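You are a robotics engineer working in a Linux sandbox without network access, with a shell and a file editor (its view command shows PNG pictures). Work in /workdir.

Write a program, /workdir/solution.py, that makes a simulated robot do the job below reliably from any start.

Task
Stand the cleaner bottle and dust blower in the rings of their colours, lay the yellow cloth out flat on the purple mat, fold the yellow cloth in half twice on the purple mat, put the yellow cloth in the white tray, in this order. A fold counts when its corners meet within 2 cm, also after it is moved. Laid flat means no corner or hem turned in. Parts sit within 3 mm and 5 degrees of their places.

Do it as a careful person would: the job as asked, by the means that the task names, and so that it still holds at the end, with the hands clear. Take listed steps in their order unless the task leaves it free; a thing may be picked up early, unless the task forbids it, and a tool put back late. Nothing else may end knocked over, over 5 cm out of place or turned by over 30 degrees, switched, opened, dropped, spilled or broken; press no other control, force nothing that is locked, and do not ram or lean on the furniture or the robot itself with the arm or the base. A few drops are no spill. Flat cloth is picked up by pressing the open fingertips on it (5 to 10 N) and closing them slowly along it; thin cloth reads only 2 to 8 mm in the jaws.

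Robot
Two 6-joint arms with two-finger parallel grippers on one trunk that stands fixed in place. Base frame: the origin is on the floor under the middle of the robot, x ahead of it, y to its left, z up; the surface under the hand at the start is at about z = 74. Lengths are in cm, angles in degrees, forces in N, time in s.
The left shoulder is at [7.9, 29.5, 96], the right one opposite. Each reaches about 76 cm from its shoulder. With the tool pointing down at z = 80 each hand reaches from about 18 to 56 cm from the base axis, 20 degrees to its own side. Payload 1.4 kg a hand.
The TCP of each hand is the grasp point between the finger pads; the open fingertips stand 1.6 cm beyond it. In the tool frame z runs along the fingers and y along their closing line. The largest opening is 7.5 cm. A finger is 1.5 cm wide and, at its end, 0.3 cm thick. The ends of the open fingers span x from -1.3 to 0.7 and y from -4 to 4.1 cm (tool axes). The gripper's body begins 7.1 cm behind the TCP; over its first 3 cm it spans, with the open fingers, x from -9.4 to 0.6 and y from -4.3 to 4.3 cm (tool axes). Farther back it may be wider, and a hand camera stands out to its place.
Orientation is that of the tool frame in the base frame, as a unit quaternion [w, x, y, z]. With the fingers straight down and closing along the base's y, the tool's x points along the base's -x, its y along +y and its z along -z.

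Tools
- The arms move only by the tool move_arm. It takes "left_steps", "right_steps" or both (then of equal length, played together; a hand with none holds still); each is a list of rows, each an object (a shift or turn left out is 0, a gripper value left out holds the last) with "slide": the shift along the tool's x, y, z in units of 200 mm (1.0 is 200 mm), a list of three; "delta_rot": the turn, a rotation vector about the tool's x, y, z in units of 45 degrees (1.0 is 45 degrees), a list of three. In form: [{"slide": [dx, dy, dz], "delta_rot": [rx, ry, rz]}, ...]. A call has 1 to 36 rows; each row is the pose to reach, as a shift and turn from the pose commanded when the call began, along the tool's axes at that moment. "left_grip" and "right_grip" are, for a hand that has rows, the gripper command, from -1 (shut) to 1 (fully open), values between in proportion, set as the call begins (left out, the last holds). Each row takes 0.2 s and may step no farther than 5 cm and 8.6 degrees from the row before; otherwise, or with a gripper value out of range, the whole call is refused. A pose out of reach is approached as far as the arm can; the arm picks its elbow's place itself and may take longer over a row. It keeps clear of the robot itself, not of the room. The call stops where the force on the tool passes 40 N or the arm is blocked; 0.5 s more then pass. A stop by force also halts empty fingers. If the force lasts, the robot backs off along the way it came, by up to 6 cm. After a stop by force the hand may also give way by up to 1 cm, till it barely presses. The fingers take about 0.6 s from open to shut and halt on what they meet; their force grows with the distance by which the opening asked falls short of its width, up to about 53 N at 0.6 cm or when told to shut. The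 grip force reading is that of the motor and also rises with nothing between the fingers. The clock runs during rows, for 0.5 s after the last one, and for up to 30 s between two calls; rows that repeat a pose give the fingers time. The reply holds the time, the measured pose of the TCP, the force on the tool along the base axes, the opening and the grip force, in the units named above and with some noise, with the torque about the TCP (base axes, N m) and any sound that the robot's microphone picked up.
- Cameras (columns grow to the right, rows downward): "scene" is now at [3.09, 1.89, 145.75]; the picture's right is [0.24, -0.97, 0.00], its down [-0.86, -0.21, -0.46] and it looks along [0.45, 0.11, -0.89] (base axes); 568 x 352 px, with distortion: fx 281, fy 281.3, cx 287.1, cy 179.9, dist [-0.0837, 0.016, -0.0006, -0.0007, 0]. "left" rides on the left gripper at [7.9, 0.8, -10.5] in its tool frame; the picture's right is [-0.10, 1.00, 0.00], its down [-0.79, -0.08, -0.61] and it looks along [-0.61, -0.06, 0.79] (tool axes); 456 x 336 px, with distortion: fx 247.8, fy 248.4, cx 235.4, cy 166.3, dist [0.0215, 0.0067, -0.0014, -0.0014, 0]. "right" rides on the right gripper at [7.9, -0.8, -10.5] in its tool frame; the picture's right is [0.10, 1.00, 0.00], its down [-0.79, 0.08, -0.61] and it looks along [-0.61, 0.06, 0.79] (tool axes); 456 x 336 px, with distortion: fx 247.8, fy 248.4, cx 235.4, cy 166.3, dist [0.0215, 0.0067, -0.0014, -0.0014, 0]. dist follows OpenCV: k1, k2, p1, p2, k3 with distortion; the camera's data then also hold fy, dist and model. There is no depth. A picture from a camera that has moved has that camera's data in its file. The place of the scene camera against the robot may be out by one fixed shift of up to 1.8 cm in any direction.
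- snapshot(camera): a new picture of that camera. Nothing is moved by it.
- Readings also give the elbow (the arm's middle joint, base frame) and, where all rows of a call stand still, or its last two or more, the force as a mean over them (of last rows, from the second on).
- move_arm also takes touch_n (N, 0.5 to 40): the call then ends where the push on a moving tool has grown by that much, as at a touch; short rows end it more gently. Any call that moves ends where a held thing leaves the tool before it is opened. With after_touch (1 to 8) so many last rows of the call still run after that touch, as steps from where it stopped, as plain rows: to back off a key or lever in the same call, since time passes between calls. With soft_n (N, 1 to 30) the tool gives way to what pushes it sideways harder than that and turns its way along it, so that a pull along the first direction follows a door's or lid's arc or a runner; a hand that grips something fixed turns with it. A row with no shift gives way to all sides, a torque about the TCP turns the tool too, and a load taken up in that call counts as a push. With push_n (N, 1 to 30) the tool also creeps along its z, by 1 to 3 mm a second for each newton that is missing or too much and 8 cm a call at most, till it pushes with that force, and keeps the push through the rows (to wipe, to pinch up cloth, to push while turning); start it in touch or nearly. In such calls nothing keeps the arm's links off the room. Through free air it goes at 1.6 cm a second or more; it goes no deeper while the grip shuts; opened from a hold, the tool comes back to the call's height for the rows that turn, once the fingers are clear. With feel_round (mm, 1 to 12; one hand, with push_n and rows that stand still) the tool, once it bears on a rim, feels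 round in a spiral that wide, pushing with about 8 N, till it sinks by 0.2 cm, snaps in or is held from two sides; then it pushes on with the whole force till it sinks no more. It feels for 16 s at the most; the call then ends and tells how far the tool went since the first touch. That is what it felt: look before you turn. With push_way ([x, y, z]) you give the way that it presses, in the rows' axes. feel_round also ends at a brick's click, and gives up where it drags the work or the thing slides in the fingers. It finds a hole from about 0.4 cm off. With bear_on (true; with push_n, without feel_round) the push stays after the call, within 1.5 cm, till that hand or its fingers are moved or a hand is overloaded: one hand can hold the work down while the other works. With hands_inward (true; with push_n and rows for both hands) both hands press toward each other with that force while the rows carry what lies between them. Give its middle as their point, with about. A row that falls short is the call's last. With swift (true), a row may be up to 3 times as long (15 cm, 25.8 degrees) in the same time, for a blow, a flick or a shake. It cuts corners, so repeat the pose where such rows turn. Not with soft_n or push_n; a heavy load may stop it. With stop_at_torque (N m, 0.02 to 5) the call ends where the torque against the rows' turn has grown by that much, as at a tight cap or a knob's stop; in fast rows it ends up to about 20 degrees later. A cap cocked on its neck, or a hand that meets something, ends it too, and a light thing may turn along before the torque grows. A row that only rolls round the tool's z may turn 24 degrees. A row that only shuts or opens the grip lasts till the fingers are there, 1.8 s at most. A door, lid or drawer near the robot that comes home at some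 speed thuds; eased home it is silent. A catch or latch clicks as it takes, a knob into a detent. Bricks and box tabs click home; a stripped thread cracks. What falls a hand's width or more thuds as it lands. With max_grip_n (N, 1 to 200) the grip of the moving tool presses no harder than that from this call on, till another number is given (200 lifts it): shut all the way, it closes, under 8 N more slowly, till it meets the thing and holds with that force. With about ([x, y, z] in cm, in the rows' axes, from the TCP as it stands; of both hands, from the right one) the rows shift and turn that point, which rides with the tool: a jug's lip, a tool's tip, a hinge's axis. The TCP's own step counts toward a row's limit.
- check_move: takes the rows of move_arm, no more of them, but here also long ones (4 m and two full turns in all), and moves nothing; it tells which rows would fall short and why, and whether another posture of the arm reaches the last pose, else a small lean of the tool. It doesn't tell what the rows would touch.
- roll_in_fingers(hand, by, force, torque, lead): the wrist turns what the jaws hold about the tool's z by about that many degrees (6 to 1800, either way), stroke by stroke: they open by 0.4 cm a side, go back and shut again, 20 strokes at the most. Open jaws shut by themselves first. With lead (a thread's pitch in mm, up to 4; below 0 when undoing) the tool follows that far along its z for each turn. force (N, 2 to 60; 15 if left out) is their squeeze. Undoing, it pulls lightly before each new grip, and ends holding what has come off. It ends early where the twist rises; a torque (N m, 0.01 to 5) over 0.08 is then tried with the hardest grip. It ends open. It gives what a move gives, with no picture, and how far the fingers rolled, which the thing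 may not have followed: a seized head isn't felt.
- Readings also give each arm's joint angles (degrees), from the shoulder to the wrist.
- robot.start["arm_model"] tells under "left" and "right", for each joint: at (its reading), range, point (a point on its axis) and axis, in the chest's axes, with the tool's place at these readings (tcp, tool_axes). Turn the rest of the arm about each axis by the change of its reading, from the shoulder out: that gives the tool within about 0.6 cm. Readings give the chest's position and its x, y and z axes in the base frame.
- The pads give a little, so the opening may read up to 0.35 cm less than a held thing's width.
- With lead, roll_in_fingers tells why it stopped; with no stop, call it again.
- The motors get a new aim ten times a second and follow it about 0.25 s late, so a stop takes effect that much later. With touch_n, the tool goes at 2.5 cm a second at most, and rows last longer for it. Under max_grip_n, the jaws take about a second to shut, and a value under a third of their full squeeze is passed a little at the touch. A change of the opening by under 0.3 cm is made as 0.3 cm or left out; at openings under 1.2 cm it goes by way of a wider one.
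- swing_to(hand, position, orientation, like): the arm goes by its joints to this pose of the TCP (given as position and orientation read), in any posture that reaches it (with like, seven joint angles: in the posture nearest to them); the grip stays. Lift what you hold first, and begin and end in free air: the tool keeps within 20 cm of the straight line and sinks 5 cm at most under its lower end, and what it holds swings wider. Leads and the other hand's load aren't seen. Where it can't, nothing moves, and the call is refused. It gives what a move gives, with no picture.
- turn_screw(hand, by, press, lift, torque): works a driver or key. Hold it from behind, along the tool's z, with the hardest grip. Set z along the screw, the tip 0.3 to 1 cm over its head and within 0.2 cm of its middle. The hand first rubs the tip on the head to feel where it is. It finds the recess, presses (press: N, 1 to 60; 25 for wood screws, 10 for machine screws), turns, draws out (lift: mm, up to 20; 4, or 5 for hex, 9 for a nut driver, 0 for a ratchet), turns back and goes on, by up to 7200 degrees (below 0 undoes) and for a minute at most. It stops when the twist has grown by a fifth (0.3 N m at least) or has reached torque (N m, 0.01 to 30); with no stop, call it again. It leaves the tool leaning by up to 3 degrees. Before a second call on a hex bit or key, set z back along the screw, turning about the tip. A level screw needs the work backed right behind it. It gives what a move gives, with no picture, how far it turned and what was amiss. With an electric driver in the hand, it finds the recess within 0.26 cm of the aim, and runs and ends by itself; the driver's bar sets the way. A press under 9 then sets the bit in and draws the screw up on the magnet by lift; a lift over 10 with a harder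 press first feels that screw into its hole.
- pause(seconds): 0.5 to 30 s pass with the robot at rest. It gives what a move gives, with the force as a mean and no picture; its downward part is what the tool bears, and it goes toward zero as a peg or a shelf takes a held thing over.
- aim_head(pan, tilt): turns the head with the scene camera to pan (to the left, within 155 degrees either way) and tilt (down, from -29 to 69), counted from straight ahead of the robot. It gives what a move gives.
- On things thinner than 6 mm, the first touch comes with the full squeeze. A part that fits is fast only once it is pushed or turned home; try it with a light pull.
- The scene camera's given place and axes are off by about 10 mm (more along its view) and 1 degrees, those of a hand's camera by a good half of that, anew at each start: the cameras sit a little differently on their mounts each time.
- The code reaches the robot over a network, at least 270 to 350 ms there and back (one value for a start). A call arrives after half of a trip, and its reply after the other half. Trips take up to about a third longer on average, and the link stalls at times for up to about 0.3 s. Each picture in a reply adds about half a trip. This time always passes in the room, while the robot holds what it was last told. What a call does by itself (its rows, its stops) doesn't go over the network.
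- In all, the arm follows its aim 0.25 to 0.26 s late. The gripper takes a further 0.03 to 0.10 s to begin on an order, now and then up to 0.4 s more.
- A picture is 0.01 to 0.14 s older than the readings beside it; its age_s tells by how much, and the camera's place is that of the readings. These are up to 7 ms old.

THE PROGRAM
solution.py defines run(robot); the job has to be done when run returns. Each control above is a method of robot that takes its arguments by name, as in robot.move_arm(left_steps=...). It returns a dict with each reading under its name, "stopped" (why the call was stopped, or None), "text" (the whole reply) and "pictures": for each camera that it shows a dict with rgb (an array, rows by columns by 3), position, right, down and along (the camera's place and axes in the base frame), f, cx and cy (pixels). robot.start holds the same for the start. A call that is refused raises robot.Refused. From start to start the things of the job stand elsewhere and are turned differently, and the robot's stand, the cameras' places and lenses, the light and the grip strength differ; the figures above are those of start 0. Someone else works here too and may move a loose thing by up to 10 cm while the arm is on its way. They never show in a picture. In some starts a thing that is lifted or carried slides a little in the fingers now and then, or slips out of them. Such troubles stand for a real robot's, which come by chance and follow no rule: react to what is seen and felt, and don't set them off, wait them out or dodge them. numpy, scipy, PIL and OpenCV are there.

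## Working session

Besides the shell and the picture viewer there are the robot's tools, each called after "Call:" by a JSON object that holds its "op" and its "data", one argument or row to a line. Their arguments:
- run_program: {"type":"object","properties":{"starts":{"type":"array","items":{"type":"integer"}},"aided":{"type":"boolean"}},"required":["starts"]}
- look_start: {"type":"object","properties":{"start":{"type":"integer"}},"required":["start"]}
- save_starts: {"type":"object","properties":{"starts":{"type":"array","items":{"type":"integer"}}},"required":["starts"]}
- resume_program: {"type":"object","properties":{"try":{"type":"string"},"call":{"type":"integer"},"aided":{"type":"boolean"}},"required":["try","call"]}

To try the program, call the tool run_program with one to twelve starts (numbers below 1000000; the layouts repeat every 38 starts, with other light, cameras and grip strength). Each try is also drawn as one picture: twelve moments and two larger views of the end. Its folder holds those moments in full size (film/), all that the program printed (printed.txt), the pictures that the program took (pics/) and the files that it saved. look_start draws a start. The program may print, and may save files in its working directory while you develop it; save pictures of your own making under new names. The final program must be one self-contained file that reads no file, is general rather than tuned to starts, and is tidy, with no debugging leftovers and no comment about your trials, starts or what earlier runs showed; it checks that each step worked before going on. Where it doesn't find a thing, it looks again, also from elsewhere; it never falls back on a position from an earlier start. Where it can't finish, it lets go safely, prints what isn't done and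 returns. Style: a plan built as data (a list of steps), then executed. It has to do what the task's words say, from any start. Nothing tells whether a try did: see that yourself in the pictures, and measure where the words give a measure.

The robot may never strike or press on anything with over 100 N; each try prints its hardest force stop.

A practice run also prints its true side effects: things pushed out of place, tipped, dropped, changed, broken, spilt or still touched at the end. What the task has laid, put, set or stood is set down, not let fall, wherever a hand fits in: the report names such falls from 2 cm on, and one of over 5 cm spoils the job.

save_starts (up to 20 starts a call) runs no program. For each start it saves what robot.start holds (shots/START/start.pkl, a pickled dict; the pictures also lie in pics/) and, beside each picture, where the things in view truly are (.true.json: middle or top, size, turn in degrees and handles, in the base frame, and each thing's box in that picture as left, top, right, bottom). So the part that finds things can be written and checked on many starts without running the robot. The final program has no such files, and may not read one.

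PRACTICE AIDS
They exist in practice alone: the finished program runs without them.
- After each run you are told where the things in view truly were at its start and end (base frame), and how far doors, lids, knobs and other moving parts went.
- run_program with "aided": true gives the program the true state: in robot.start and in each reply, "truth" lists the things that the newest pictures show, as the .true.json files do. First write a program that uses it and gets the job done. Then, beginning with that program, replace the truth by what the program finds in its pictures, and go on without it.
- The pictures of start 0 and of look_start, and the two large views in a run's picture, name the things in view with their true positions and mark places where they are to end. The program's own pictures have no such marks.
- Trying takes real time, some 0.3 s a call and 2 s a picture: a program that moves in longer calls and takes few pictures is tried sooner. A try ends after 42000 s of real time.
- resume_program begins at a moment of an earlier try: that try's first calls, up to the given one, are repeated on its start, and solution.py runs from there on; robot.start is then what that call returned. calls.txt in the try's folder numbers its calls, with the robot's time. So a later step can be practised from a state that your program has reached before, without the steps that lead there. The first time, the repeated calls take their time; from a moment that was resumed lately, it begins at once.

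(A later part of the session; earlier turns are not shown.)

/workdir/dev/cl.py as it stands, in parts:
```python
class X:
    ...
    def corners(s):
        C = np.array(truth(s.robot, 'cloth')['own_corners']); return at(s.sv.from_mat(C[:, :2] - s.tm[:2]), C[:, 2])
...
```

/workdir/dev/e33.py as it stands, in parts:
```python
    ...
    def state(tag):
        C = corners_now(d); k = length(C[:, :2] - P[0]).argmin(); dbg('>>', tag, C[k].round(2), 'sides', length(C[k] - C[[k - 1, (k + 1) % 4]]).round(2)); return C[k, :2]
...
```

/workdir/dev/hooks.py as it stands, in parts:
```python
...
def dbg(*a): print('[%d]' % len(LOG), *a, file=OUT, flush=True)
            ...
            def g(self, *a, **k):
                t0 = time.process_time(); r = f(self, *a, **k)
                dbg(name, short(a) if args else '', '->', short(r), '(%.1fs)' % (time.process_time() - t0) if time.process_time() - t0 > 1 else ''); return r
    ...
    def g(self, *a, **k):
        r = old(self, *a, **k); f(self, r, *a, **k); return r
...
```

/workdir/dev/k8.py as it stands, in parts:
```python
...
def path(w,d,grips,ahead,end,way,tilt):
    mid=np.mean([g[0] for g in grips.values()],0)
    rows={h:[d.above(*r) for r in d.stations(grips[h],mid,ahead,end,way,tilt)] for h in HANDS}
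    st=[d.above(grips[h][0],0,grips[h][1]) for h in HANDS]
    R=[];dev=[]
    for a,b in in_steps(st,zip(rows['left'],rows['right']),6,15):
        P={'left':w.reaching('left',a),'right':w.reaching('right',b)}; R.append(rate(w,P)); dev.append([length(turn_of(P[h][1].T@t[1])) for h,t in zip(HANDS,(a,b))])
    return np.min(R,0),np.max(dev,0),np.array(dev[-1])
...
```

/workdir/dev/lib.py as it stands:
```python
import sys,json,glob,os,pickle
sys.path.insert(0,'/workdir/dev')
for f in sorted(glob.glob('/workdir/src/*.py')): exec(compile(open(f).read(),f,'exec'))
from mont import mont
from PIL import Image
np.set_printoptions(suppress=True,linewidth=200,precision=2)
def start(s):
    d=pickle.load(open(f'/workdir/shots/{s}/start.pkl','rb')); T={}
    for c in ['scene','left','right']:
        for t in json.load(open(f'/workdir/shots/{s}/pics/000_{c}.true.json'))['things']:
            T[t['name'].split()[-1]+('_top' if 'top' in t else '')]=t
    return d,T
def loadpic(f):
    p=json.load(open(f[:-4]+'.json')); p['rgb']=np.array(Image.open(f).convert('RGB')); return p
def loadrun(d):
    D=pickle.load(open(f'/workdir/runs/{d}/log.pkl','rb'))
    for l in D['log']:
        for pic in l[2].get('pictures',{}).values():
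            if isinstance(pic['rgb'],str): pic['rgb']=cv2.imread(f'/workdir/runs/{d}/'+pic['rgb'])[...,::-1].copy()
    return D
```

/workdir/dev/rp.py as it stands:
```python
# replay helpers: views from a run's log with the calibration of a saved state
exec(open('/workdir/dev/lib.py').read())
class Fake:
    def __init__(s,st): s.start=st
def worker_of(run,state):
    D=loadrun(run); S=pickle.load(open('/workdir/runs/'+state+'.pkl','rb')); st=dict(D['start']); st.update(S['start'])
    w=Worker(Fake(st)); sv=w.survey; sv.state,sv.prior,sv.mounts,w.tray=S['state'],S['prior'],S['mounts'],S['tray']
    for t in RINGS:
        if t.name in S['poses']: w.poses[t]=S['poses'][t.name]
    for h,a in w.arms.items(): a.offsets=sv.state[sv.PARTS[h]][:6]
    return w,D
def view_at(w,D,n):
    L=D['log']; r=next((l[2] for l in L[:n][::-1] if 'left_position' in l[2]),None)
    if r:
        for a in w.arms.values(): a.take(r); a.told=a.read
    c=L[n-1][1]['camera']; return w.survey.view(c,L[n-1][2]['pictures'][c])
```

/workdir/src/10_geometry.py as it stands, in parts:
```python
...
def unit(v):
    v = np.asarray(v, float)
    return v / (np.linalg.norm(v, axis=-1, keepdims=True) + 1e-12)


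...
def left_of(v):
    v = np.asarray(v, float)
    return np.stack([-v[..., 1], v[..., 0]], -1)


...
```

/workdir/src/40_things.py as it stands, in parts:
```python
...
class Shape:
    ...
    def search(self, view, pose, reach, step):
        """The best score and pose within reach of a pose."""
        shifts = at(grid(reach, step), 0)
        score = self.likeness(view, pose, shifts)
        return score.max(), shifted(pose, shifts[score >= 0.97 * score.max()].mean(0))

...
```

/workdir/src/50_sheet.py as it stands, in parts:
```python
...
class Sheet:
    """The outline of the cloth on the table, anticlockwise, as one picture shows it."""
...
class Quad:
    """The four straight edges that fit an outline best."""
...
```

View /workdir/view/a.png

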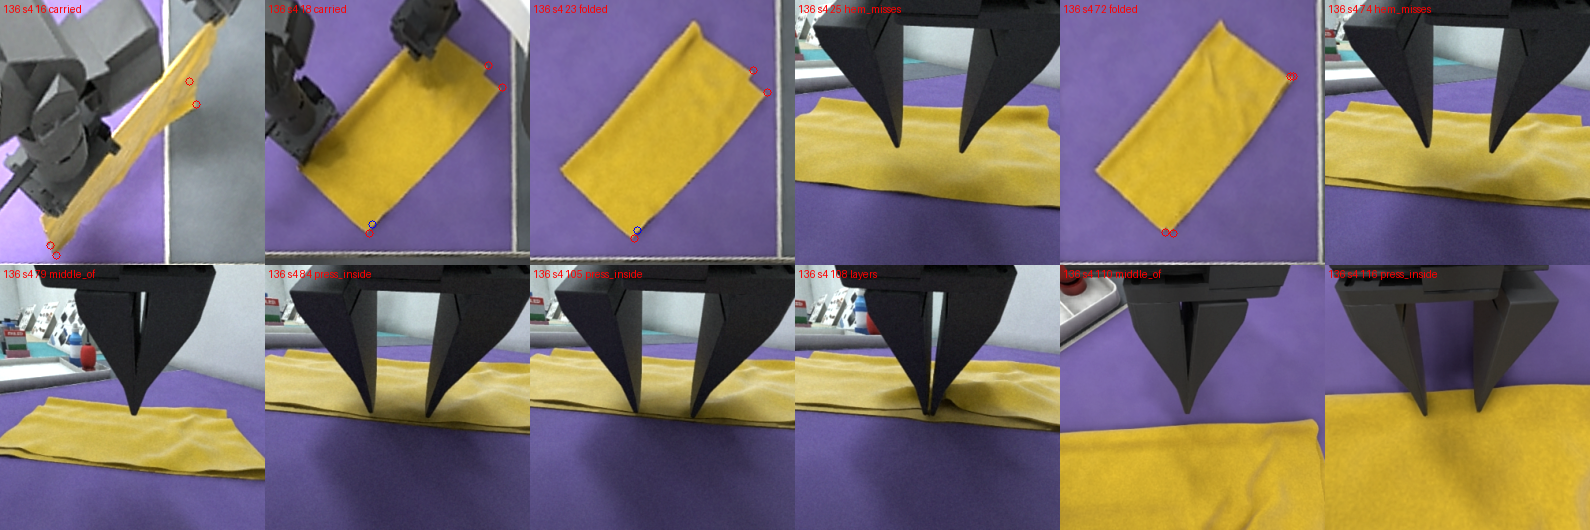

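```bash
cd /workdir; for n in 91 92 93 94 95; do echo "== e$n"; cut -c1-220 dev/e$n.py; done; for r in runs/12[6-9]_* runs/13[0-4]_*; do echo $r $(ls $r/log.pkl 2>/dev/null | wc -l); grep -E "pinched|>> " $r/dbg.txt | head -3 | cut -c1-150; done; for r in runs/120_*; do echo $r $(grep -m1 "rough1" $r/dbg.txt); done
```

```text
== e91
def tips_now(tag, cam):
    peek(tag, cam); C = true_cloth()[0]; dbg('   ', tag, ' '.join('(%.1f %.1f %.1f)' % tuple(p) for p in C)); return C
def arch(d, hand, tip, out, inside, span, close, force=5):
    merit, axes = d.postures(hand, tip - 3 * out, left_of(out), (0, 15, -15, 30, -30, 180, 165, -165, 150, -150))[0]
    way = unit(axes[:2, 1]) * np.sign(axes[:2, 1] @ out)
    p = tip - inside * out - span / 2 * way - 0.7 * np.clip(-8 * axes[2, 0], -1, 1) * axes[:2, 0]
    dbg('   arch lean %.0f way-out %.0f' % (math.degrees(math.acos(-axes[2, 2])), wrap(bearing(way) - bearing(out))))
    d.hover({hand: p}, {hand: axes}, 4, span); d.press({hand: p}, {hand: axes}, force); tips_now('pressed', hand)
    d.bear_down([hand], force, {hand: -close / 2 * way}, hold=3, opening=span - close); tips_now('arched', hand)
    d.bear_down([hand], force, {hand: close / 2 * way}, hold=3, opening=span)
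    d.rise([hand], 4); return tips_now('let', hand)
def go(robot):
    w = resumed(robot, '120_start10/stood'); d = Spreader(w); q = Quad(d.survey_bench(), d.survey.mat_yaw); C = true_cloth()[0]
    out = -unit(q.hems(1).sum(0)); hand = 'right'
    for inside, force in ((0.0, 20), (1.2, 20), (2.4, 20)):
        p = C[0, :2] - inside * out; axes = d.postures(hand, p, out, (0, 25, 50, -25))[0][1]
        d.hover({hand: p}, {hand: axes}, 4, 0); d.press({hand: p}, {hand: axes}, 6); d.bear_down([hand], force, hold=15); d.rise([hand], 4); tips_now('patted', hand)
    out = -unit(q.hems(2).sum(0))
    arch(d, 'left', C[1, :2] + 0.6 * out, out, 0.9, 6, 1.5)
    report(d, 'after')
run = guarded(go)
== e92
PEEKS.clear()
def go(robot):
    w = resumed(robot, '120_start%d/stood' % start_number()); d = Folder(w); quad = d.lying(0, SIDE, SIDE, 1.6, "flat")
    points = {"left": quad.corners[2:].mean(0) - INSET * quad.left, "right": quad.corners[:2].mean(0) + INSET * quad.left}
    axes = {hand: facing(bearing(-sign * quad.left), 8) for hand, sign in SIGN.items()}
    d.hover(points, axes, 4, GATHER); dbg(short(points)); d.press(points, axes, FIRM); dbg(hands_text(d))
    for h in HANDS: tips_now('pressed', h)
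    d.bear_down(points, FIRM, hold=7, opening=0); d.held.update(points); dbg(hands_text(d))
    for h in HANDS: tips_now('shut', h)
    w.sweep({hand: [d.above(d.place_of(hand), 1.8, axes[hand])] for hand in points}, step=1); dbg(hands_text(d))
    for h in HANDS: tips_now('lifted', h)
    way = heading(d.survey.mat_yaw + FIRST_WAY)
    middle = d.spot(max(41.5, d.near + 20), min(d.robot_line + 4, d.tray_side - 20))
    d.fold(quad.ahead, middle + (HALF / 2 - 1.2) * way, way, 0)
    q = d.lying(FIRST_WAY, HALF + 0.5, SIDE + 0.5, 3.5, "folded"); dbg(gaps_text(1))
    for h, k, yaw in (('right', 0, 45), ('left', 3, -45), ('right', 1, 70), ('left', 2, -110)):
        d.hover({h: q.corners[k]}, {h: facing(bearing(q.ahead) + yaw, 25)}, 5, JAWS); peek('corner%d' % k, h)
run = guarded(go)
== e93
PEEKS.clear()
def go(robot):
    w = resumed(robot, '120_start%d/stood' % start_number()); d = Folder(w)
    first_fold(d, 1.75, looks=True)
    for i in range(3):
        TAG[0] = 'strip'; q = Quad(d.survey_bench(), d.survey.mat_yaw + FIRST_WAY); P, A = layers('strip')
        if i < 2: side_views(d, q)
        if i == 2: break
        points = {h: P['T' + h[0].upper()] + A @ [3, -3 * s] for h, s in SIGN.items()}
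        shifts = {h: P['B' + h[0].upper()] - P['T' + h[0].upper()] + A @ [0.5, 0] for h in HANDS}
        ends = {h: points[h] + shifts[h] for h in HANDS}
        merit, axes = d.pair_postures(ends, {hand: end - d.arms[hand].linkage.base for hand, end in ends.items()}, twists=(0, 25, -25, 50, -50)); dbg('merit', merit)
        d.hover(points, axes, 4, 0); d.press(points, axes, 4, 0.3); d.slide(shifts); d.rise(HANDS, 6)
    save_state(w, 'strip')
run = guarded(go)
== e94
PEEKS.clear()
def go(robot):
    w = resumed(robot, '120_start%d/stood' % start_number()); d = Folder(w); quad = d.lying(0, SIDE, SIDE, 1.6, "flat"); name_corners(d)
    for x, force, lean, roll, slow in ((11, 10, 8, 2, 0), (5.5, 20, 8, 2, 0), (0, 20, 8, 0, 0), (-5.5, 10, 8, 0, 1), (11, 20, 8, -2, 1), (5.5, 10, 8, -2, 0), (0, 5, 8, 0, 0)):
        points = {"left": quad.corners[2:].mean(0) - 2 * quad.left + x * quad.ahead, "right": quad.corners[:2].mean(0) + 2 * quad.left + x * quad.ahead}
        axes = {hand: turn(at(quad.left, 0) * roll) @ facing(bearing(-sign * quad.left), lean) for hand, sign in SIGN.items()}
        d.hover(points, axes, 3, GATHER); d.press(points, axes, force); peek('pressed', 'left'); C0 = true_cloth()[0]; F0 = {h: d.fingertips(h) for h in HANDS}
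        rolls = {h: math.degrees(d.arms[h].pose[1][2, 1]) * s for h, s in SIGN.items()}
        if slow:
            for o in (3.5, 2.5, 1.5): d.bear_down(points, force, hold=1, opening=o)
        d.bear_down(points, force, hold=5, opening=0); peek('shut', 'left'); C1 = true_cloth()[0]; text = ''
        for h in HANDS:
            f = (d.fingertips(h) - F0[h])[0]; n, b = ((C1 - C0)[IDX[k + h[0].upper()], 0] for k in 'TB')
            text += ' | %s roll %.1f hand %.2f near %.1f far %.1f v %.2f gap %.2f' % (h, rolls[h], f, n - f, f - b, (n + b) / 2 - f, d.arms[h].gap)
        dbg('>> x %.0f force %d roll %d slow %d' % (x, force, roll, slow), text)
        d.bear_down(points, force, hold=4, opening=6); d.rise(HANDS, 3)
    report(d, 'after')
run = guarded(go)
== e95
PEEKS.clear()
def go(robot):
    w = resumed(robot, '120_start%d/stood' % start_number()); d = Folder(w)
    bias = [-0.6, 0.6, 0][(run_number() - 128) // 2]; dbg('>> bias', bias)
    first_fold(d, bias, 3.3, 1.9, looks=True)
    TAG[0] = 'strip'; q = Quad(d.survey_bench(), d.survey.mat_yaw + FIRST_WAY); P, A = layers('strip')
run = guarded(go)
runs/126_start10 1
[11] >> x 11 force 10 roll 2 slow 0  | left roll -1.6 hand 0.84 near -0.5 far 1.1 v -0.84 gap 0.00 | right roll -1.9 hand 0.21 near 1.9 far 0.6 v 0.65
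[22] >> x 6 force 20 roll 2 slow 0  | left roll -1.4 hand 0.58 near 1.7 far 1.8 v -0.03 gap 0.22 | right roll -1.6 hand 0.28 near 0.5 far 0.4 v 0.07 g
[33] >> x 0 force 20 roll 0 slow 0  | left roll 0.5 hand 0.04 near 3.3 far 1.7 v 0.80 gap 0.32 | right roll -0.4 hand -0.16 near 1.4 far 1.5 v -0.05 g
runs/127_start4 1
[11] >> x 11 force 10 roll 2 slow 0  | left roll -2.0 hand 0.60 near 2.5 far 2.2 v 0.16 gap 0.27 | right roll -1.9 hand 0.72 near 0.4 far 3.5 v -1.57 
[22] >> x 6 force 20 roll 2 slow 0  | left roll -2.1 hand 0.68 near 4.2 far 0.8 v 1.73 gap 0.27 | right roll -1.9 hand 0.61 near 1.4 far 3.0 v -0.81 g
[33] >> x 0 force 20 roll 0 slow 0  | left roll 0.0 hand -0.27 near 2.1 far -0.3 v 1.18 gap 0.27 | right roll 0.0 hand -0.17 near 0.7 far -0.4 v 0.52 
runs/128_start10 1
[1] >> bias -0.6
[10]    pinched left [44.1 15.5] yaw -90 lean 8 gap 0.19 right [ 43.9 -16. ] yaw 90 lean 8 gap 0.11
[19] >> strip L [-3.69 -0.13] R [-3.26 -0.01] lens T 35.5 B 35.6 z [0.1 0.1 0.1 0.1]
runs/129_start4 1
[1] >> bias -0.6
[10]    pinched left [43.2 16.2] yaw -89 lean 8 gap 0.20 right [ 44.3 -15.6] yaw 91 lean 8 gap 0.17
[19] >> strip L [-0.61  1.32] R [-3.25  2.08] lens T 35.1 B 35.8 z [0.3 0.1 0.6 0.3]
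runs/130_start10 1
[1] >> bias 0.6
[10]    pinched left [42.9 15.5] yaw -90 lean 8 gap 0.22 right [ 42.7 -16. ] yaw 90 lean 8 gap 0.19
[19] >> strip L [-0.35  0.09] R [-0.2   0.22] lens T 35.5 B 35.7 z [0.2 0.1 0.2 0.1]
runs/131_start4 1
[1] >> bias 0.6
[10]    pinched left [42.  16.1] yaw -89 lean 8 gap 0.65 right [ 43.1 -15.6] yaw 91 lean 8 gap 0.20
[19] >> strip L [1.55 3.42] R [-0.64  1.82] lens T 34.7 B 33.0 z [0.1 0.1 1.4 0.4]
runs/132_start10 1
[1] >> bias 0
[18]    pinched left [43.5 15.5] yaw -90 lean 8 gap 0.30 right [ 43.3 -16. ] yaw 90 lean 8 gap 0.19
[27] >> strip L [-2.36 -0.69] R [-0.43 -0.27] lens T 35.3 B 35.7 z [0.1 0.1 0.1 0.1]
runs/133_start4 1
[1] >> bias 0
[10]    pinched left [42.6 16.1] yaw -89 lean 8 gap 0.24 right [ 43.7 -15.6] yaw 91 lean 8 gap 0.17
[19] >> strip L [-0.41  1.23] R [-3.15  1.64] lens T 35.5 B 35.8 z [0.3 0.1 0.7 0.3]
runs/134_start10 1
[14]    pinched left [42.8 16.4] yaw -90 lean 8 gap 0.22 right [ 42.9 -16.2] yaw 90 lean 8 gap 0.16
[21] >> strip L [-2.17  1.38] R [-0.21 -0.07] lens T 35.4 B 33.9 z [0.1 0.1 0.1 0.1]
[37] >> strip L [-1.41  0.31] R [ 2.04 -0.67] lens T 35.2 B 34.0 z [0.2 0.1 0.5 0.1]
runs/120_start0 [257] == rough1 max 1.62 L 1.62 (-1.6 -0.3 0.2) R 0.87 (-0.5 0.3 0.6)
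runs/120_start10 [194] == rough1 max 2.11 L 2.11 (2.1 0.3 0.0) R 0.92 (0.8 0.4 0.0)
runs/120_start11 [347] == rough1 max 2.42 L 2.42 (-1.8 -1.0 1.3) R 1.64 (-1.5 -0.2 0.6)
runs/120_start15 [346] == rough1 max 0.86 L 0.64 (0.6 -0.1 0.0) R 0.86 (0.8 -0.2 0.0)
runs/120_start16 [259] == rough1 max 2.57 L 2.57 (-2.0 -1.4 0.9) R 1.98 (-0.3 1.9 0.6)
runs/120_start18 [232] == rough1 max 1.66 L 1.66 (0.0 -1.1 1.2) R 1.34 (1.3 0.3 0.0)
runs/120_start19 [371] == rough1 max 3.89 L 3.89 (-3.6 -1.5 0.0) R 1.48 (0.1 -0.9 1.2)
runs/120_start20 [233] == rough1 max 1.01 L 0.66 (-0.1 0.6 0.3) R 1.01 (-0.7 0.7 0.1)
runs/120_start22 [192] == rough1 max 5.10 L 4.00 (-2.5 -3.1 0.4) R 5.10 (4.0 -3.2 0.2)
runs/120_start4 [229] == rough1 max 2.19 L 2.19 (0.1 2.2 0.0) R 1.57 (-0.3 1.1 1.1)
runs/120_start6 [392] == rough1 max 1.52 L 1.52 (-0.1 -0.8 1.3) R 1.35 (-1.1 -0.7 0.3)
runs/120_start7
```

```bash
cd /workdir; python - <<'E'
import re,glob,numpy as np
np.set_printoptions(suppress=True,precision=1,linewidth=200)
for r in sorted(glob.glob('runs/120_*')):
    t=open(r+'/dbg.txt').read(); m=re.search(r'== FLAT.*',t)
    if not m: continue
    C=np.array([[float(x) for x in g.split()] for g in re.findall(r'\(([-\d. ]+)\)',m.group(0))]); c=C[:,:2]-C[:,:2].mean(0)
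    C=C[[np.argmax(c@[np.cos(a),np.sin(a)]) for a in np.radians([-135,-45,45,135])]]
    L=lambda a,b: np.linalg.norm(C[a]-C[b])
    print(r[9:].ljust(8), 'sides',np.array([L(k,(k+1)%4) for k in range(4)]),'diag',np.array([L(0,2),L(1,3)]),'z',C[:,2],re.search(r'top [\d.]+',m.group(0)).group(0),re.search(r'rough1.*',t).group(0)[15:])
E
python dev/tv.py x.85 c6 128_start10 129_start4 130_start10 131_start4 132_start10 133_start4 lifted
```

```text
start0   sides [35.6 35.5 35.5 35.2] diag [50.1 50.3] z [0.5 0.1 1.  0.3] top 1.0   L 1.62 (-1.6 -0.3 0.2) R 0.87 (-0.5 0.3 0.6)
start10  sides [34.6 33.9 35.  35.4] diag [49.  49.2] z [0.1 1.9 1.6 0.1] top 1.9   L 2.11 (2.1 0.3 0.0) R 0.92 (0.8 0.4 0.0)
start11  sides [35.1 35.4 35.1 34.8] diag [49.8 49.5] z [0.7 0.7 0.4 1.5] top 1.5   L 2.42 (-1.8 -1.0 1.3) R 1.64 (-1.5 -0.2 0.6)
start15  sides [35.  35.2 35.4 35.2] diag [50.1 49.5] z [0.1 0.6 0.1 0.1] top 0.6   L 0.64 (0.6 -0.1 0.0) R 0.86 (0.8 -0.2 0.0)
start16  sides [35.1 35.2 35.4 35.3] diag [49.8 49.9] z [0.9 0.2 0.1 0.2] top 0.9   L 2.57 (-2.0 -1.4 0.9) R 1.98 (-0.3 1.9 0.6)
start18  sides [35.3 35.5 34.5 34.9] diag [50.3 48.8] z [0.1 0.1 0.1 1.3] top 1.3   L 1.66 (0.0 -1.1 1.2) R 1.34 (1.3 0.3 0.0)
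start19  sides [35.3 35.6 35.5 34.7] diag [49.7 50.2] z [1.3 0.3 0.1 0.1] top 1.3   L 3.89 (-3.6 -1.5 0.0) R 1.48 (0.1 -0.9 1.2)
start20  sides [35.7 35.2 35.6 35.7] diag [50.3 50.3] z [0.1 0.1 0.1 0.1] top 0.5   L 0.66 (-0.1 0.6 0.3) R 1.01 (-0.7 0.7 0.1)
start22  sides [35.3 34.7 35.6 35.2] diag [49.3 50.2] z [0.7 0.1 0.1 0.1] top 0.8   L 4.00 (-2.5 -3.1 0.4) R 5.10 (4.0 -3.2 0.2)
start4   sides [35.1 35.1 35.3 35.3] diag [49.7 49.9] z [0.9 1.  0.1 0.3] top 1.4   L 2.19 (0.1 2.2 0.0) R 1.57 (-0.3 1.1 1.1)
start6   sides [35.2 34.9 34.8 35.1] diag [49.8 49.2] z [0.2 0.5 0.6 1. ] top 1.0   L 1.52 (-0.1 -0.8 1.3) R 1.35 (-1.1 -0.7 0.3)
```

View /workdir/view/a.png

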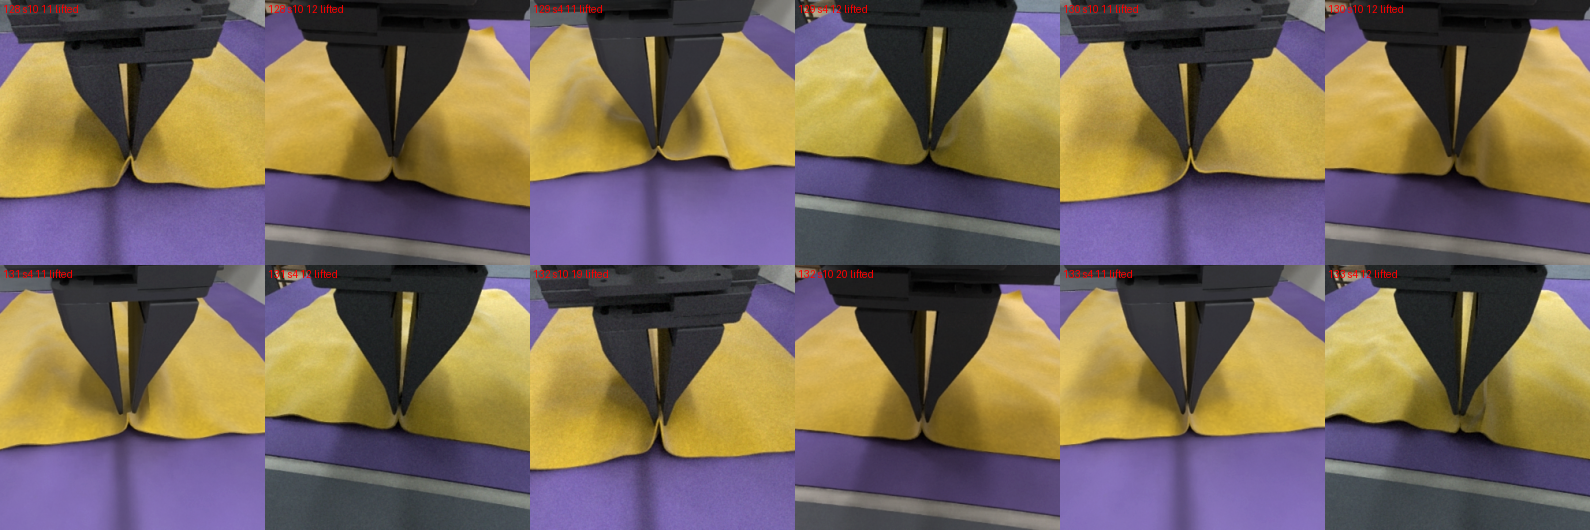

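```bash
cd /workdir; cat > dev/t1.py <<'E'
exec(open('/workdir/dev/rp.py').read())
import glob
np.set_printoptions(suppress=True,precision=2,linewidth=200)
for r in sorted(glob.glob('/workdir/runs/1[23]?_*/log.pkl')):
    run=r.split('/')[-2]; p=f'/workdir/runs/{run}/state.txt'
    w,D=worker_of(run,open(p).read() if os.path.exists(p) else run+'/stood'); L=D['log']; I=None; last=None
    for tag,n in D['extra']:
        cl=next((t for t in L[n-1][2].get('truth',[]) if 'cloth' in t['name']),None)
        if not cl: continue
        C=np.array(cl['own_corners'])
        if tag=='flat': m=C.mean(0); I={'TB'[int(p[0]>m[0])]+'RL'[int(p[1]>m[1])]:k for k,p in enumerate(C)}
        if tag=='folded' or tag=='strip':
            if last is not None and np.abs(C-last).max()<0.15: continue
            last=C
            sh=Sheet(view_at(w,D,n),w.survey); q=Quad(sh,50); P={k:C[i,:2] for k,i in I.items()}; left=unit(P['BL']-P['BR']); A=np.c_[-left_of(left),left]
            h=unit(q.corners[3]-q.corners[0]); sk=np.array([(q.corners[3]-q.corners[2])@h,(q.corners[0]-q.corners[1])@h])
            print(run.ljust(12),n,'L',(P['TL']-P['BL'])@A,'R',(P['TR']-P['BR'])@A,'skew',sk,'sum %.2f'%sk.sum(),'sides',q.sides)
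E
python dev/t1.py
```

```text
120_start0   257 L [-1.57 -0.36] R [-0.55  0.31] skew [0.16 0.53] sum 0.68 sides [17.97 36.07 17.9  35.7 ]
120_start0   273 L [-0.73 -0.69] R [1.06 0.04] skew [-0.29 -0.16] sum -0.45 sides [17.71 36.17 17.77 36.04]
120_start0   293 L [-0.22 -0.49] R [1.06 0.05] skew [-0.39 -0.19] sum -0.57 sides [17.72 36.24 17.7  36.05]
120_start0   313 L [ 0.06 -0.36] R [0.99 0.12] skew [-0.29 -0.11] sum -0.40 sides [17.61 36.23 17.82 36.05]
120_start16  259 L [2.01 1.32] R [-0.2   1.88] skew [2.   0.19] sum 2.19 sides [17.51 35.53 18.62 37.33]
120_start16  276 L [0.91 0.95] R [0.51 1.64] skew [1.41 0.22] sum 1.63 sides [17.64 35.55 17.85 36.74]
120_start16  292 L [0.66 0.62] R [0.43 1.58] skew [1.15 0.23] sum 1.38 sides [17.69 35.53 17.74 36.45]
120_start16  309 L [0.28 0.46] R [0.5 1.5] skew [0.82 0.27] sum 1.09 sides [17.71 35.58 17.65 36.12]
120_start18  232 L [ 0.01 -1.14] R [-1.31 -0.27] skew [0.25 0.09] sum 0.35 sides [17.85 35.86 17.99 36.02]
120_start18  248 L [ 1.25 -1.43] R [ 0.28 -0.67] skew [ 0.29 -0.53] sum -0.25 sides [17.64 35.85 18.07 36.67]
120_start20  233 L [-0.1   0.57] R [-0.73  0.69] skew [ 0.41 -0.25] sum 0.15 sides [18.13 35.58 17.53 36.24]
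120_start20  249 L [0.16 0.12] R [0.1 0.2] skew [0.16 0.47] sum 0.63 sides [17.78 35.91 17.54 35.6 ]
120_start20  266 L [ 0.19 -0.24] R [ 0.84 -0.1 ] skew [0.29 0.39] sum 0.68 sides [17.91 35.88 17.67 35.78]
123_start10  23 L [-2.7  -0.66] R [-0.43 -0.56] skew [ 0.72 -0.24] sum 0.47 sides [17.83 35.34 18.22 36.3 ]
124_start10  19 L [2.02 0.42] R [1.89 0.57] skew [-0.   -0.96] sum -0.96 sides [19.12 34.96 17.17 35.87]
124_start10  41 L [1.28 0.04] R [1.5  0.09] skew [-0.33 -0.98] sum -1.32 sides [18.43 35.28 17.54 35.92]
124_start10  63 L [0.79 0.16] R [1.15 0.21] skew [-0.41 -0.63] sum -1.04 sides [17.99 35.53 17.61 35.75]
125_start4   19 L [2.28 0.5 ] R [2.92 0.55] skew [-0.29 -1.33] sum -1.62 sides [18.77 34.5  19.14 35.54]
125_start4   40 L [ 1.63 -0.02] R [ 1.61 -0.3 ] skew [-0.59 -0.45] sum -1.04 sides [18.33 35.72 18.15 35.57]
125_start4   62 L [1.35 0.13] R [ 1.48 -0.16] skew [-0.75 -0.56] sum -1.31 sides [18.18 35.81 17.85 35.61]
128_start10  19 L [-3.69 -0.13] R [-3.26 -0.01] skew [-0.09 -0.02] sum -0.11 sides [19.2  35.73 19.64 35.66]
129_start4   19 L [-0.61  1.32] R [-3.25  2.08] skew [ 0.19 -2.64] sum -2.44 sides [18.66 34.68 17.55 37.5 ]
130_start10  19 L [-0.35  0.09] R [-0.2   0.22] skew [-0.01 -0.37] sum -0.38 sides [17.5  35.35 17.48 35.72]
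131_start4   19 L [1.55 3.42] R [-0.64  1.82] skew [ 0.75 -1.56] sum -0.81 sides [17.68 34.38 17.42 36.69]
132_start10  27 L [-2.36 -0.69] R [-0.43 -0.27] skew [0.45 0.06] sum 0.51 sides [17.77 35.51 17.81 35.91]
133_start4   19 L [-0.41  1.23] R [-3.15  1.64] skew [ 0.2  -2.34] sum -2.14 sides [18.59 34.9  17.99 37.42]
134_start10  21 L [-2.17  1.38] R [-0.21 -0.07] skew [-0.32 -0.59] sum -0.91 sides [18.03 35.48 17.79 35.75]
134_start10  37 L [-1.41  0.31] R [ 2.04 -0.67] skew [-0.47 -0.81] sum -1.28 sides [18.83 35.95 17.39 36.26]
134_start10  55 L [-1.04  0.94] R [ 0.14 -0.  ] skew [-0.51 -0.38] sum -0.90 sides [17.8  35.74 17.71 35.61]
135_start4   21 L [-1.17  0.56] R [-1.79  0.94] skew [ 0.16 -1.19] sum -1.03 sides [18.1  35.22 17.97 36.57]
135_start4   37 L [0.67 0.6 ] R [-0.09  1.  ] skew [ 0.44 -0.76] sum -0.33 sides [17.61 35.17 17.58 36.37]
135_start4   53 L [0.59 0.54] R [0.47 0.97] skew [ 0.42 -0.77] sum -0.35 sides [17.91 35.16 17.41 36.34]
136_start4   23 L [-0.56  1.58] R [-4.48  2.13] skew [-0.07 -0.52] sum -0.58 sides [19.46 35.96 17.71 36.37]
136_start4   40 L [0.02 1.14] R [-2.36  1.47] skew [ 0.29 -1.54] sum -1.25 sides [17.89 34.95 18.11 36.77]
136_start4   56 L [0.86 1.33] R [-2.23  1.67] skew [ 0.25 -2.16] sum -1.91 sides [18.32 34.81 17.6  37.22]
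136_start4   72 L [1.22 0.72] R [0.14 1.26] skew [ 1.02 -0.58] sum 0.44 sides [17.51 34.8  17.77 36.41]
```

```bash
cd /workdir; for r in runs/120_*; do echo $r; grep -E "FOLD1|layers|held|FOLD2|TRAY|STOPPED" $r/dbg.txt | sed -n '1,9p' | cut -c1-150; done 2>/dev/null | grep -v "^runs/120_start7" | head -90
```

```text
runs/120_start0
[250]    held left gap 0.22 +[37.8 15.6] -[37.7 16.5] right gap 0.23 +[15.8 37.3] -[16.3 37.9]
[317] == FOLD1 max 1.17  L 0.62 (0.0 -0.4 0.5) R 1.17 (1.0 0.1 0.6)
[325]    layers right gap 0.56
[332]    layers left gap 0.43
[333]    held left gap 0.43 +[23.  23.1] -[22.9 22.2] right gap 0.55 +[16.2 16.2] -[16.3 16.2]
[340] == FOLD2 max 1.69 (0.0 0.1 1.1) (0.1 -0.7 0.7) (0.2 -0.3 0.5) (-0.3 0.8 0.1)
[356] == TRAY True max 2.24 (1.2 0.4 1.5) (-0.7 -0.6 1.2) (-0.6 -0.5 1.0) (0.1 0.6 0.5) t=766
runs/120_start10
[187]    held left gap 0.22 +[36.8 14.1] -[14.1 37. ] right gap 0.22 +[15.4 36.2] -[37.3 16.6]
[235] == FOLD1 max 1.03  L 0.81 (-0.3 -0.8 0.1) R 1.03 (0.9 -0.4 0.3)
[243]    layers right gap 0.3
[245]   !! SETBACK the yellow cloth is not where it was seen edge_offset<edge_near<pinch_layers<g
[276]    STOPPED stopped in row 2 (right hand): the held thing left the tool; the commanded pose is now the measured one
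[387]    held left gap 0.24 +[36.9 15.7] -[37.7 16.1] right gap 0.24 +[14.8 37.3] -[16.7 37.9]
[431] == FOLD1 max 1.57  L 0.54 (0.0 -0.5 0.2) R 1.57 (0.7 -0.2 1.4)
[439]    layers right gap 0.46
[441]   !! SETBACK the yellow cloth is not where it was seen edge_offset<edge_near<pinch_layers<g
runs/120_start11
[52]    STOPPED stopped in row 4 (left hand): the held thing left the tool; the commanded pose is now the measured one
[197]    STOPPED stopped in row 2 (right hand): the held thing left the tool; the commanded pose is now the measured one
[340]    held left gap 0.25 +[12.5 36.6] -[37.8 15.9] right gap 0.22 +[37. 16.] -[16.2 36.8]
[403] == FOLD1 max 2.14  L 2.14 (-0.1 -1.7 1.3) R 1.54 (1.1 -0.9 0.6)
[411]    layers right gap 0.25
[418]    layers left gap 0.22
[419]    held left gap 0.22 +[23. 22.] -[22.6 22.1] right gap 0.25 +[16.2 14.5] -[16.  16.9]
[426] == FOLD2 max 5.98 (3.1 -1.5 1.0) (-1.5 -0.0 0.4) (0.1 -0.6 0.1) (-1.7 2.0 0.1)
[442] == TRAY True max 5.37 (1.2 -2.7 1.6) (-0.9 1.0 0.8) (-0.3 -0.6 0.5) (-0.0 2.4 0.5) t=927
runs/120_start15
[339]    held left gap 0.25 +[37.5 16.1] -[16.  37.7] right gap 0.22 +[15.4 37.3] -[37.6 16.5]
[383] == FOLD1 max 0.62  L 0.46 (-0.2 -0.4 0.1) R 0.62 (0.6 -0.2 0.2)
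[391]    layers right gap 0.21
[398]    layers left gap 0.43
[399]    held left gap 0.43 +[22.9 22.9] -[22.4 22.1] right gap 0.21 +[16.5 16.7] -[16.1 16.5]
[406] == FOLD2 max 3.43 (1.8 -0.2 0.6) (0.5 -0.2 0.4) (-1.6 0.1 0.2) (-0.8 0.3 0.1)
[555]    STOPPED stopped in row 3 (left hand): the held thing left the tool; the commanded pose is now the measured one
[582]    STOPPED stopped in row 2 (left hand): the held thing left the tool; the commanded pose is now the measured one
[784]    held left gap 0.24 +[36.2 12.2] -[37.9 15.4] right gap 0.18 +[16.1 36.9] -[15.8 36.5]
runs/120_start16
[252]    held left gap 0.20 +[38.  16.8] -[15.1 37.1] right gap 0.20 +[16.  37.7] -[37.8 16.2]
[313] == FOLD1 max 1.69  L 0.54 (-0.3 -0.5 0.0) R 1.69 (0.4 1.5 0.6)
[321]    layers right gap 0.26
[328]    layers left gap 0.2
[329]    held left gap 0.20 +[22.8 22.6] -[22.6 21.3] right gap 0.26 +[16.1 16.2] -[16.5 15.2]
[336] == FOLD2 max 2.05 (-0.3 0.5 1.6) (-0.8 -0.5 0.5) (0.2 -0.4 0.1) (0.9 0.5 0.1)
[352] == TRAY True max 2.20 (0.6 0.9 1.9) (-0.7 0.5 0.9) (-0.2 -0.6 0.5) (0.3 -0.8 0.5) t=768
runs/120_start18
[225]    held left gap 0.21 +[15.9 37.8] -[37.8 15. ] right gap 0.24 +[37.5 15.9] -[16.1 36.4]
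[252] == FOLD1 max 2.20  L 2.20 (1.3 -1.4 1.1) R 0.75 (0.3 -0.7 0.2)
[260]    layers right gap 0.39
[267]    layers left gap 0.51
[268]    held left gap 0.51 +[22.9 21.1] -[22.6 22.4] right gap 0.39 +[16.6 15. ] -[16.  16.1]
[275] == FOLD2 max 3.18 (0.6 -0.6 0.8) (-0.4 -0.7 0.6) (-1.1 -0.6 0.1) (1.0 1.8 0.1)
[291] == TRAY True max 2.55 (-0.0 -0.4 2.9) (0.2 -0.1 2.8) (-0.4 0.1 2.7) (0.2 0.4 0.5) t=644
runs/120_start19
[364]    held left gap 0.23 +[15.1 37.6] -[16.9 37.5] right gap 0.23 +[37.1 15.8] -[37.6 16.2]
[423] == FOLD1 max 1.85  L 0.86 (-0.2 -0.8 0.0) R 1.85 (1.1 0.1 1.5)
[431]    layers right gap 0.23
[438]    layers left gap 0.49
[439]    held left gap 0.49 +[22.1 22.6] -[22.1 20.8] right gap 0.23 +[15.9 16.8] -[15.8 15. ]
[446] == FOLD2 max 1.96 (0.4 0.4 1.8) (-0.4 -0.7 0.3) (0.0 -0.5 0.2) (-0.0 0.8 0.1)
[462] == TRAY True max 2.08 (1.1 0.4 2.6) (-0.4 -0.4 1.4) (-0.4 -0.3 1.3) (-0.2 0.3 1.3) t=1014
runs/120_start20
[226]    held left gap 0.22 +[37.9 16.3] -[13.9 36.8] right gap 0.20 +[16.4 37.8] -[37.7 15.9]
[270] == FOLD1 max 0.85  L 0.30 (-0.2 0.2 0.0) R 0.85 (-0.8 0.1 0.0)
[278]    layers right gap 0.44
[285]    layers left gap 0.24
[286]    held left gap 0.24 +[22.  21.9] -[22.  21.4] right gap 0.44 +[15.9 16.1] -[16.3 16.4]
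[293] == FOLD2 max 1.03 (0.3 -0.1 0.7) (0.1 -0.4 0.4) (-0.4 -0.0 0.1) (-0.0 0.5 0.1)
[309] == TRAY True max 1.15 (0.3 -0.4 1.1) (-0.1 -0.5 0.8) (-0.3 0.3 0.6) (0.1 0.6 0.5) t=665
runs/120_start22
[185]    held left gap 0.18 +[37.9 16.5] -[15.5 37.2] right gap 0.21 +[15.2 37. ] -[37.8 16.8]
[261] == FOLD1 max 1.66  L 1.64 (-1.1 -1.2 0.3) R 1.66 (-0.6 1.5 0.5)
[269]    layers right gap 0.6
[271]   !! SETBACK the yellow cloth is not where it was seen edge_offset<edge_near<pinch_layers<g
[395]    held left gap 0.16 +[37.  15.2] -[37.6 16.3] right gap 0.21 +[15.2 37.2] -[16.3 37.5]
[457] == FOLD1 max 1.10  L 1.10 (0.6 0.2 0.9) R 1.02 (-0.2 0.9 0.5)
[465]    layers right gap 0.26
[467]   !! SETBACK the yellow cloth is not where it was seen edge_offset<edge_near<pinch_layers<g
runs/120_start4
[222]    held left gap 0.27 +[38.  15.8] -[36.6 12.7] right gap 0.20 +[16.  37.6] -[16.  37.3]
[263] == FOLD1 max 2.36  L 2.36 (0.6 2.3 0.0) R 1.68 (0.0 1.1 1.3)
[271]    layers right gap 0.2
[278]    layers left gap 0.75
[279]    held left gap 0.75 +[21.8 20.8] -[23.1 21.4] right gap 0.20 +[16.4 15.3] -[17.9 15. ]
[286] == FOLD2 max 18.82 (-9.1 2.7 0.7) (-5.8 0.2 0.2) (5.2 -4.0 0.1) (9.6 1.0 0.1)
runs/120_start6
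[385]    held left gap 0.26 +[15.6 37.5] -[15.6 37.4] right gap 0.26 +[37.3 16.1] -[35.6 13. ]
[412] == FOLD1 max 1.91  L 1.91 (1.3 -0.8 1.2) R 1.27 (-0.9 -0.8 0.4)
[420]    layers right gap 0.26
```

```bash
cd /workdir; python - <<'E'
import cv2,numpy as np
ims=[]
for n,c in ((105,'right'),(108,'right'),(116,'left'),(128,'left')):
    im=cv2.imread(f'runs/136_start4/img/{n}{c}.png')[::-1,::-1]; ims.append(cv2.resize(im[130:250,120:330],None,fx=3,fy=3,interpolation=cv2.INTER_CUBIC))
cv2.imwrite('view/a.png',np.vstack([np.hstack(ims[:2]),np.hstack(ims[2:])]))
E
```

```text
(no output)
```

View /workdir/view/a.png

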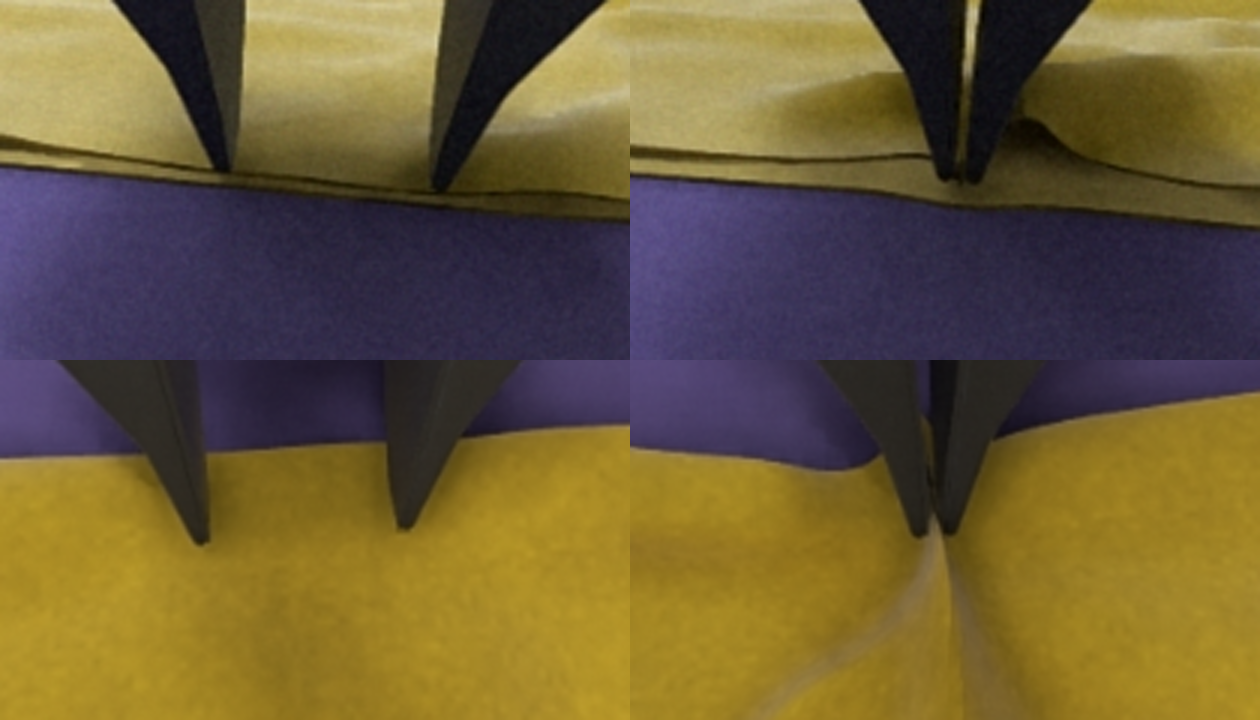

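```bash
cd /workdir; grep -h ">> x" runs/126_start10/dbg.txt runs/127_start4/dbg.txt | cut -c1-190; python dev/tv.py x.7 c7 126_start10 127_start4 shut
```

```text
[11] >> x 11 force 10 roll 2 slow 0  | left roll -1.6 hand 0.84 near -0.5 far 1.1 v -0.84 gap 0.00 | right roll -1.9 hand 0.21 near 1.9 far 0.6 v 0.65 gap 0.22
[22] >> x 6 force 20 roll 2 slow 0  | left roll -1.4 hand 0.58 near 1.7 far 1.8 v -0.03 gap 0.22 | right roll -1.6 hand 0.28 near 0.5 far 0.4 v 0.07 gap 0.35
[33] >> x 0 force 20 roll 0 slow 0  | left roll 0.5 hand 0.04 near 3.3 far 1.7 v 0.80 gap 0.32 | right roll -0.4 hand -0.16 near 1.4 far 1.5 v -0.05 gap 0.49
[47] >> x -6 force 10 roll 0 slow 1  | left roll -0.5 hand 0.29 near 3.0 far 0.3 v 1.36 gap 0.24 | right roll -0.2 hand -0.11 near 2.2 far -0.1 v 1.16 gap 0.22
[61] >> x 11 force 20 roll -2 slow 1  | left roll 1.7 hand -0.32 near 0.3 far 1.5 v -0.58 gap 0.24 | right roll 1.3 hand -0.97 near 1.0 far 2.9 v -0.99 gap 0.16
[72] >> x 6 force 10 roll -2 slow 0  | left roll 1.9 hand 0.14 near -0.1 far -0.3 v 0.06 gap 0.27 | right roll 2.7 hand -1.61 near 1.6 far -1.9 v 1.76 gap 0.00
[84] >> x 0 force 5 roll 0 slow 0  | left roll -0.2 hand 0.31 near -0.2 far 0.2 v -0.21 gap 0.30 | right roll 0.2 hand -0.32 near 1.9 far 0.3 v 0.83 gap 0.35
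[11] >> x 11 force 10 roll 2 slow 0  | left roll -2.0 hand 0.60 near 2.5 far 2.2 v 0.16 gap 0.27 | right roll -1.9 hand 0.72 near 0.4 far 3.5 v -1.57 gap 0.17
[22] >> x 6 force 20 roll 2 slow 0  | left roll -2.1 hand 0.68 near 4.2 far 0.8 v 1.73 gap 0.27 | right roll -1.9 hand 0.61 near 1.4 far 3.0 v -0.81 gap 0.71
[33] >> x 0 force 20 roll 0 slow 0  | left roll 0.0 hand -0.27 near 2.1 far -0.3 v 1.18 gap 0.27 | right roll 0.0 hand -0.17 near 0.7 far -0.4 v 0.52 gap 0.44
[47] >> x -6 force 10 roll 0 slow 1  | left roll 0.0 hand -0.38 near 0.8 far -0.4 v 0.57 gap 0.20 | right roll -0.1 hand 1.22 near 1.8 far 1.2 v 0.28 gap 0.17
[61] >> x 11 force 20 roll -2 slow 1  | left roll 1.5 hand -1.79 near 1.8 far 1.3 v 0.24 gap 0.24 | right roll 1.8 hand -0.59 near 0.6 far 1.5 v -0.46 gap 0.24
[72] >> x 6 force 10 roll -2 slow 0  | left roll 2.0 hand -0.60 near 0.6 far -0.8 v 0.70 gap 0.34 | right roll 2.0 hand -0.40 near 0.4 far 0.9 v -0.26 gap 0.24
[83] >> x 0 force 5 roll 0 slow 0  | left roll -0.3 hand 0.12 near 3.6 far 0.1 v 1.74 gap 0.27 | right roll -0.3 hand 0.08 near -0.5 far 0.4 v -0.43 gap 0.31
```

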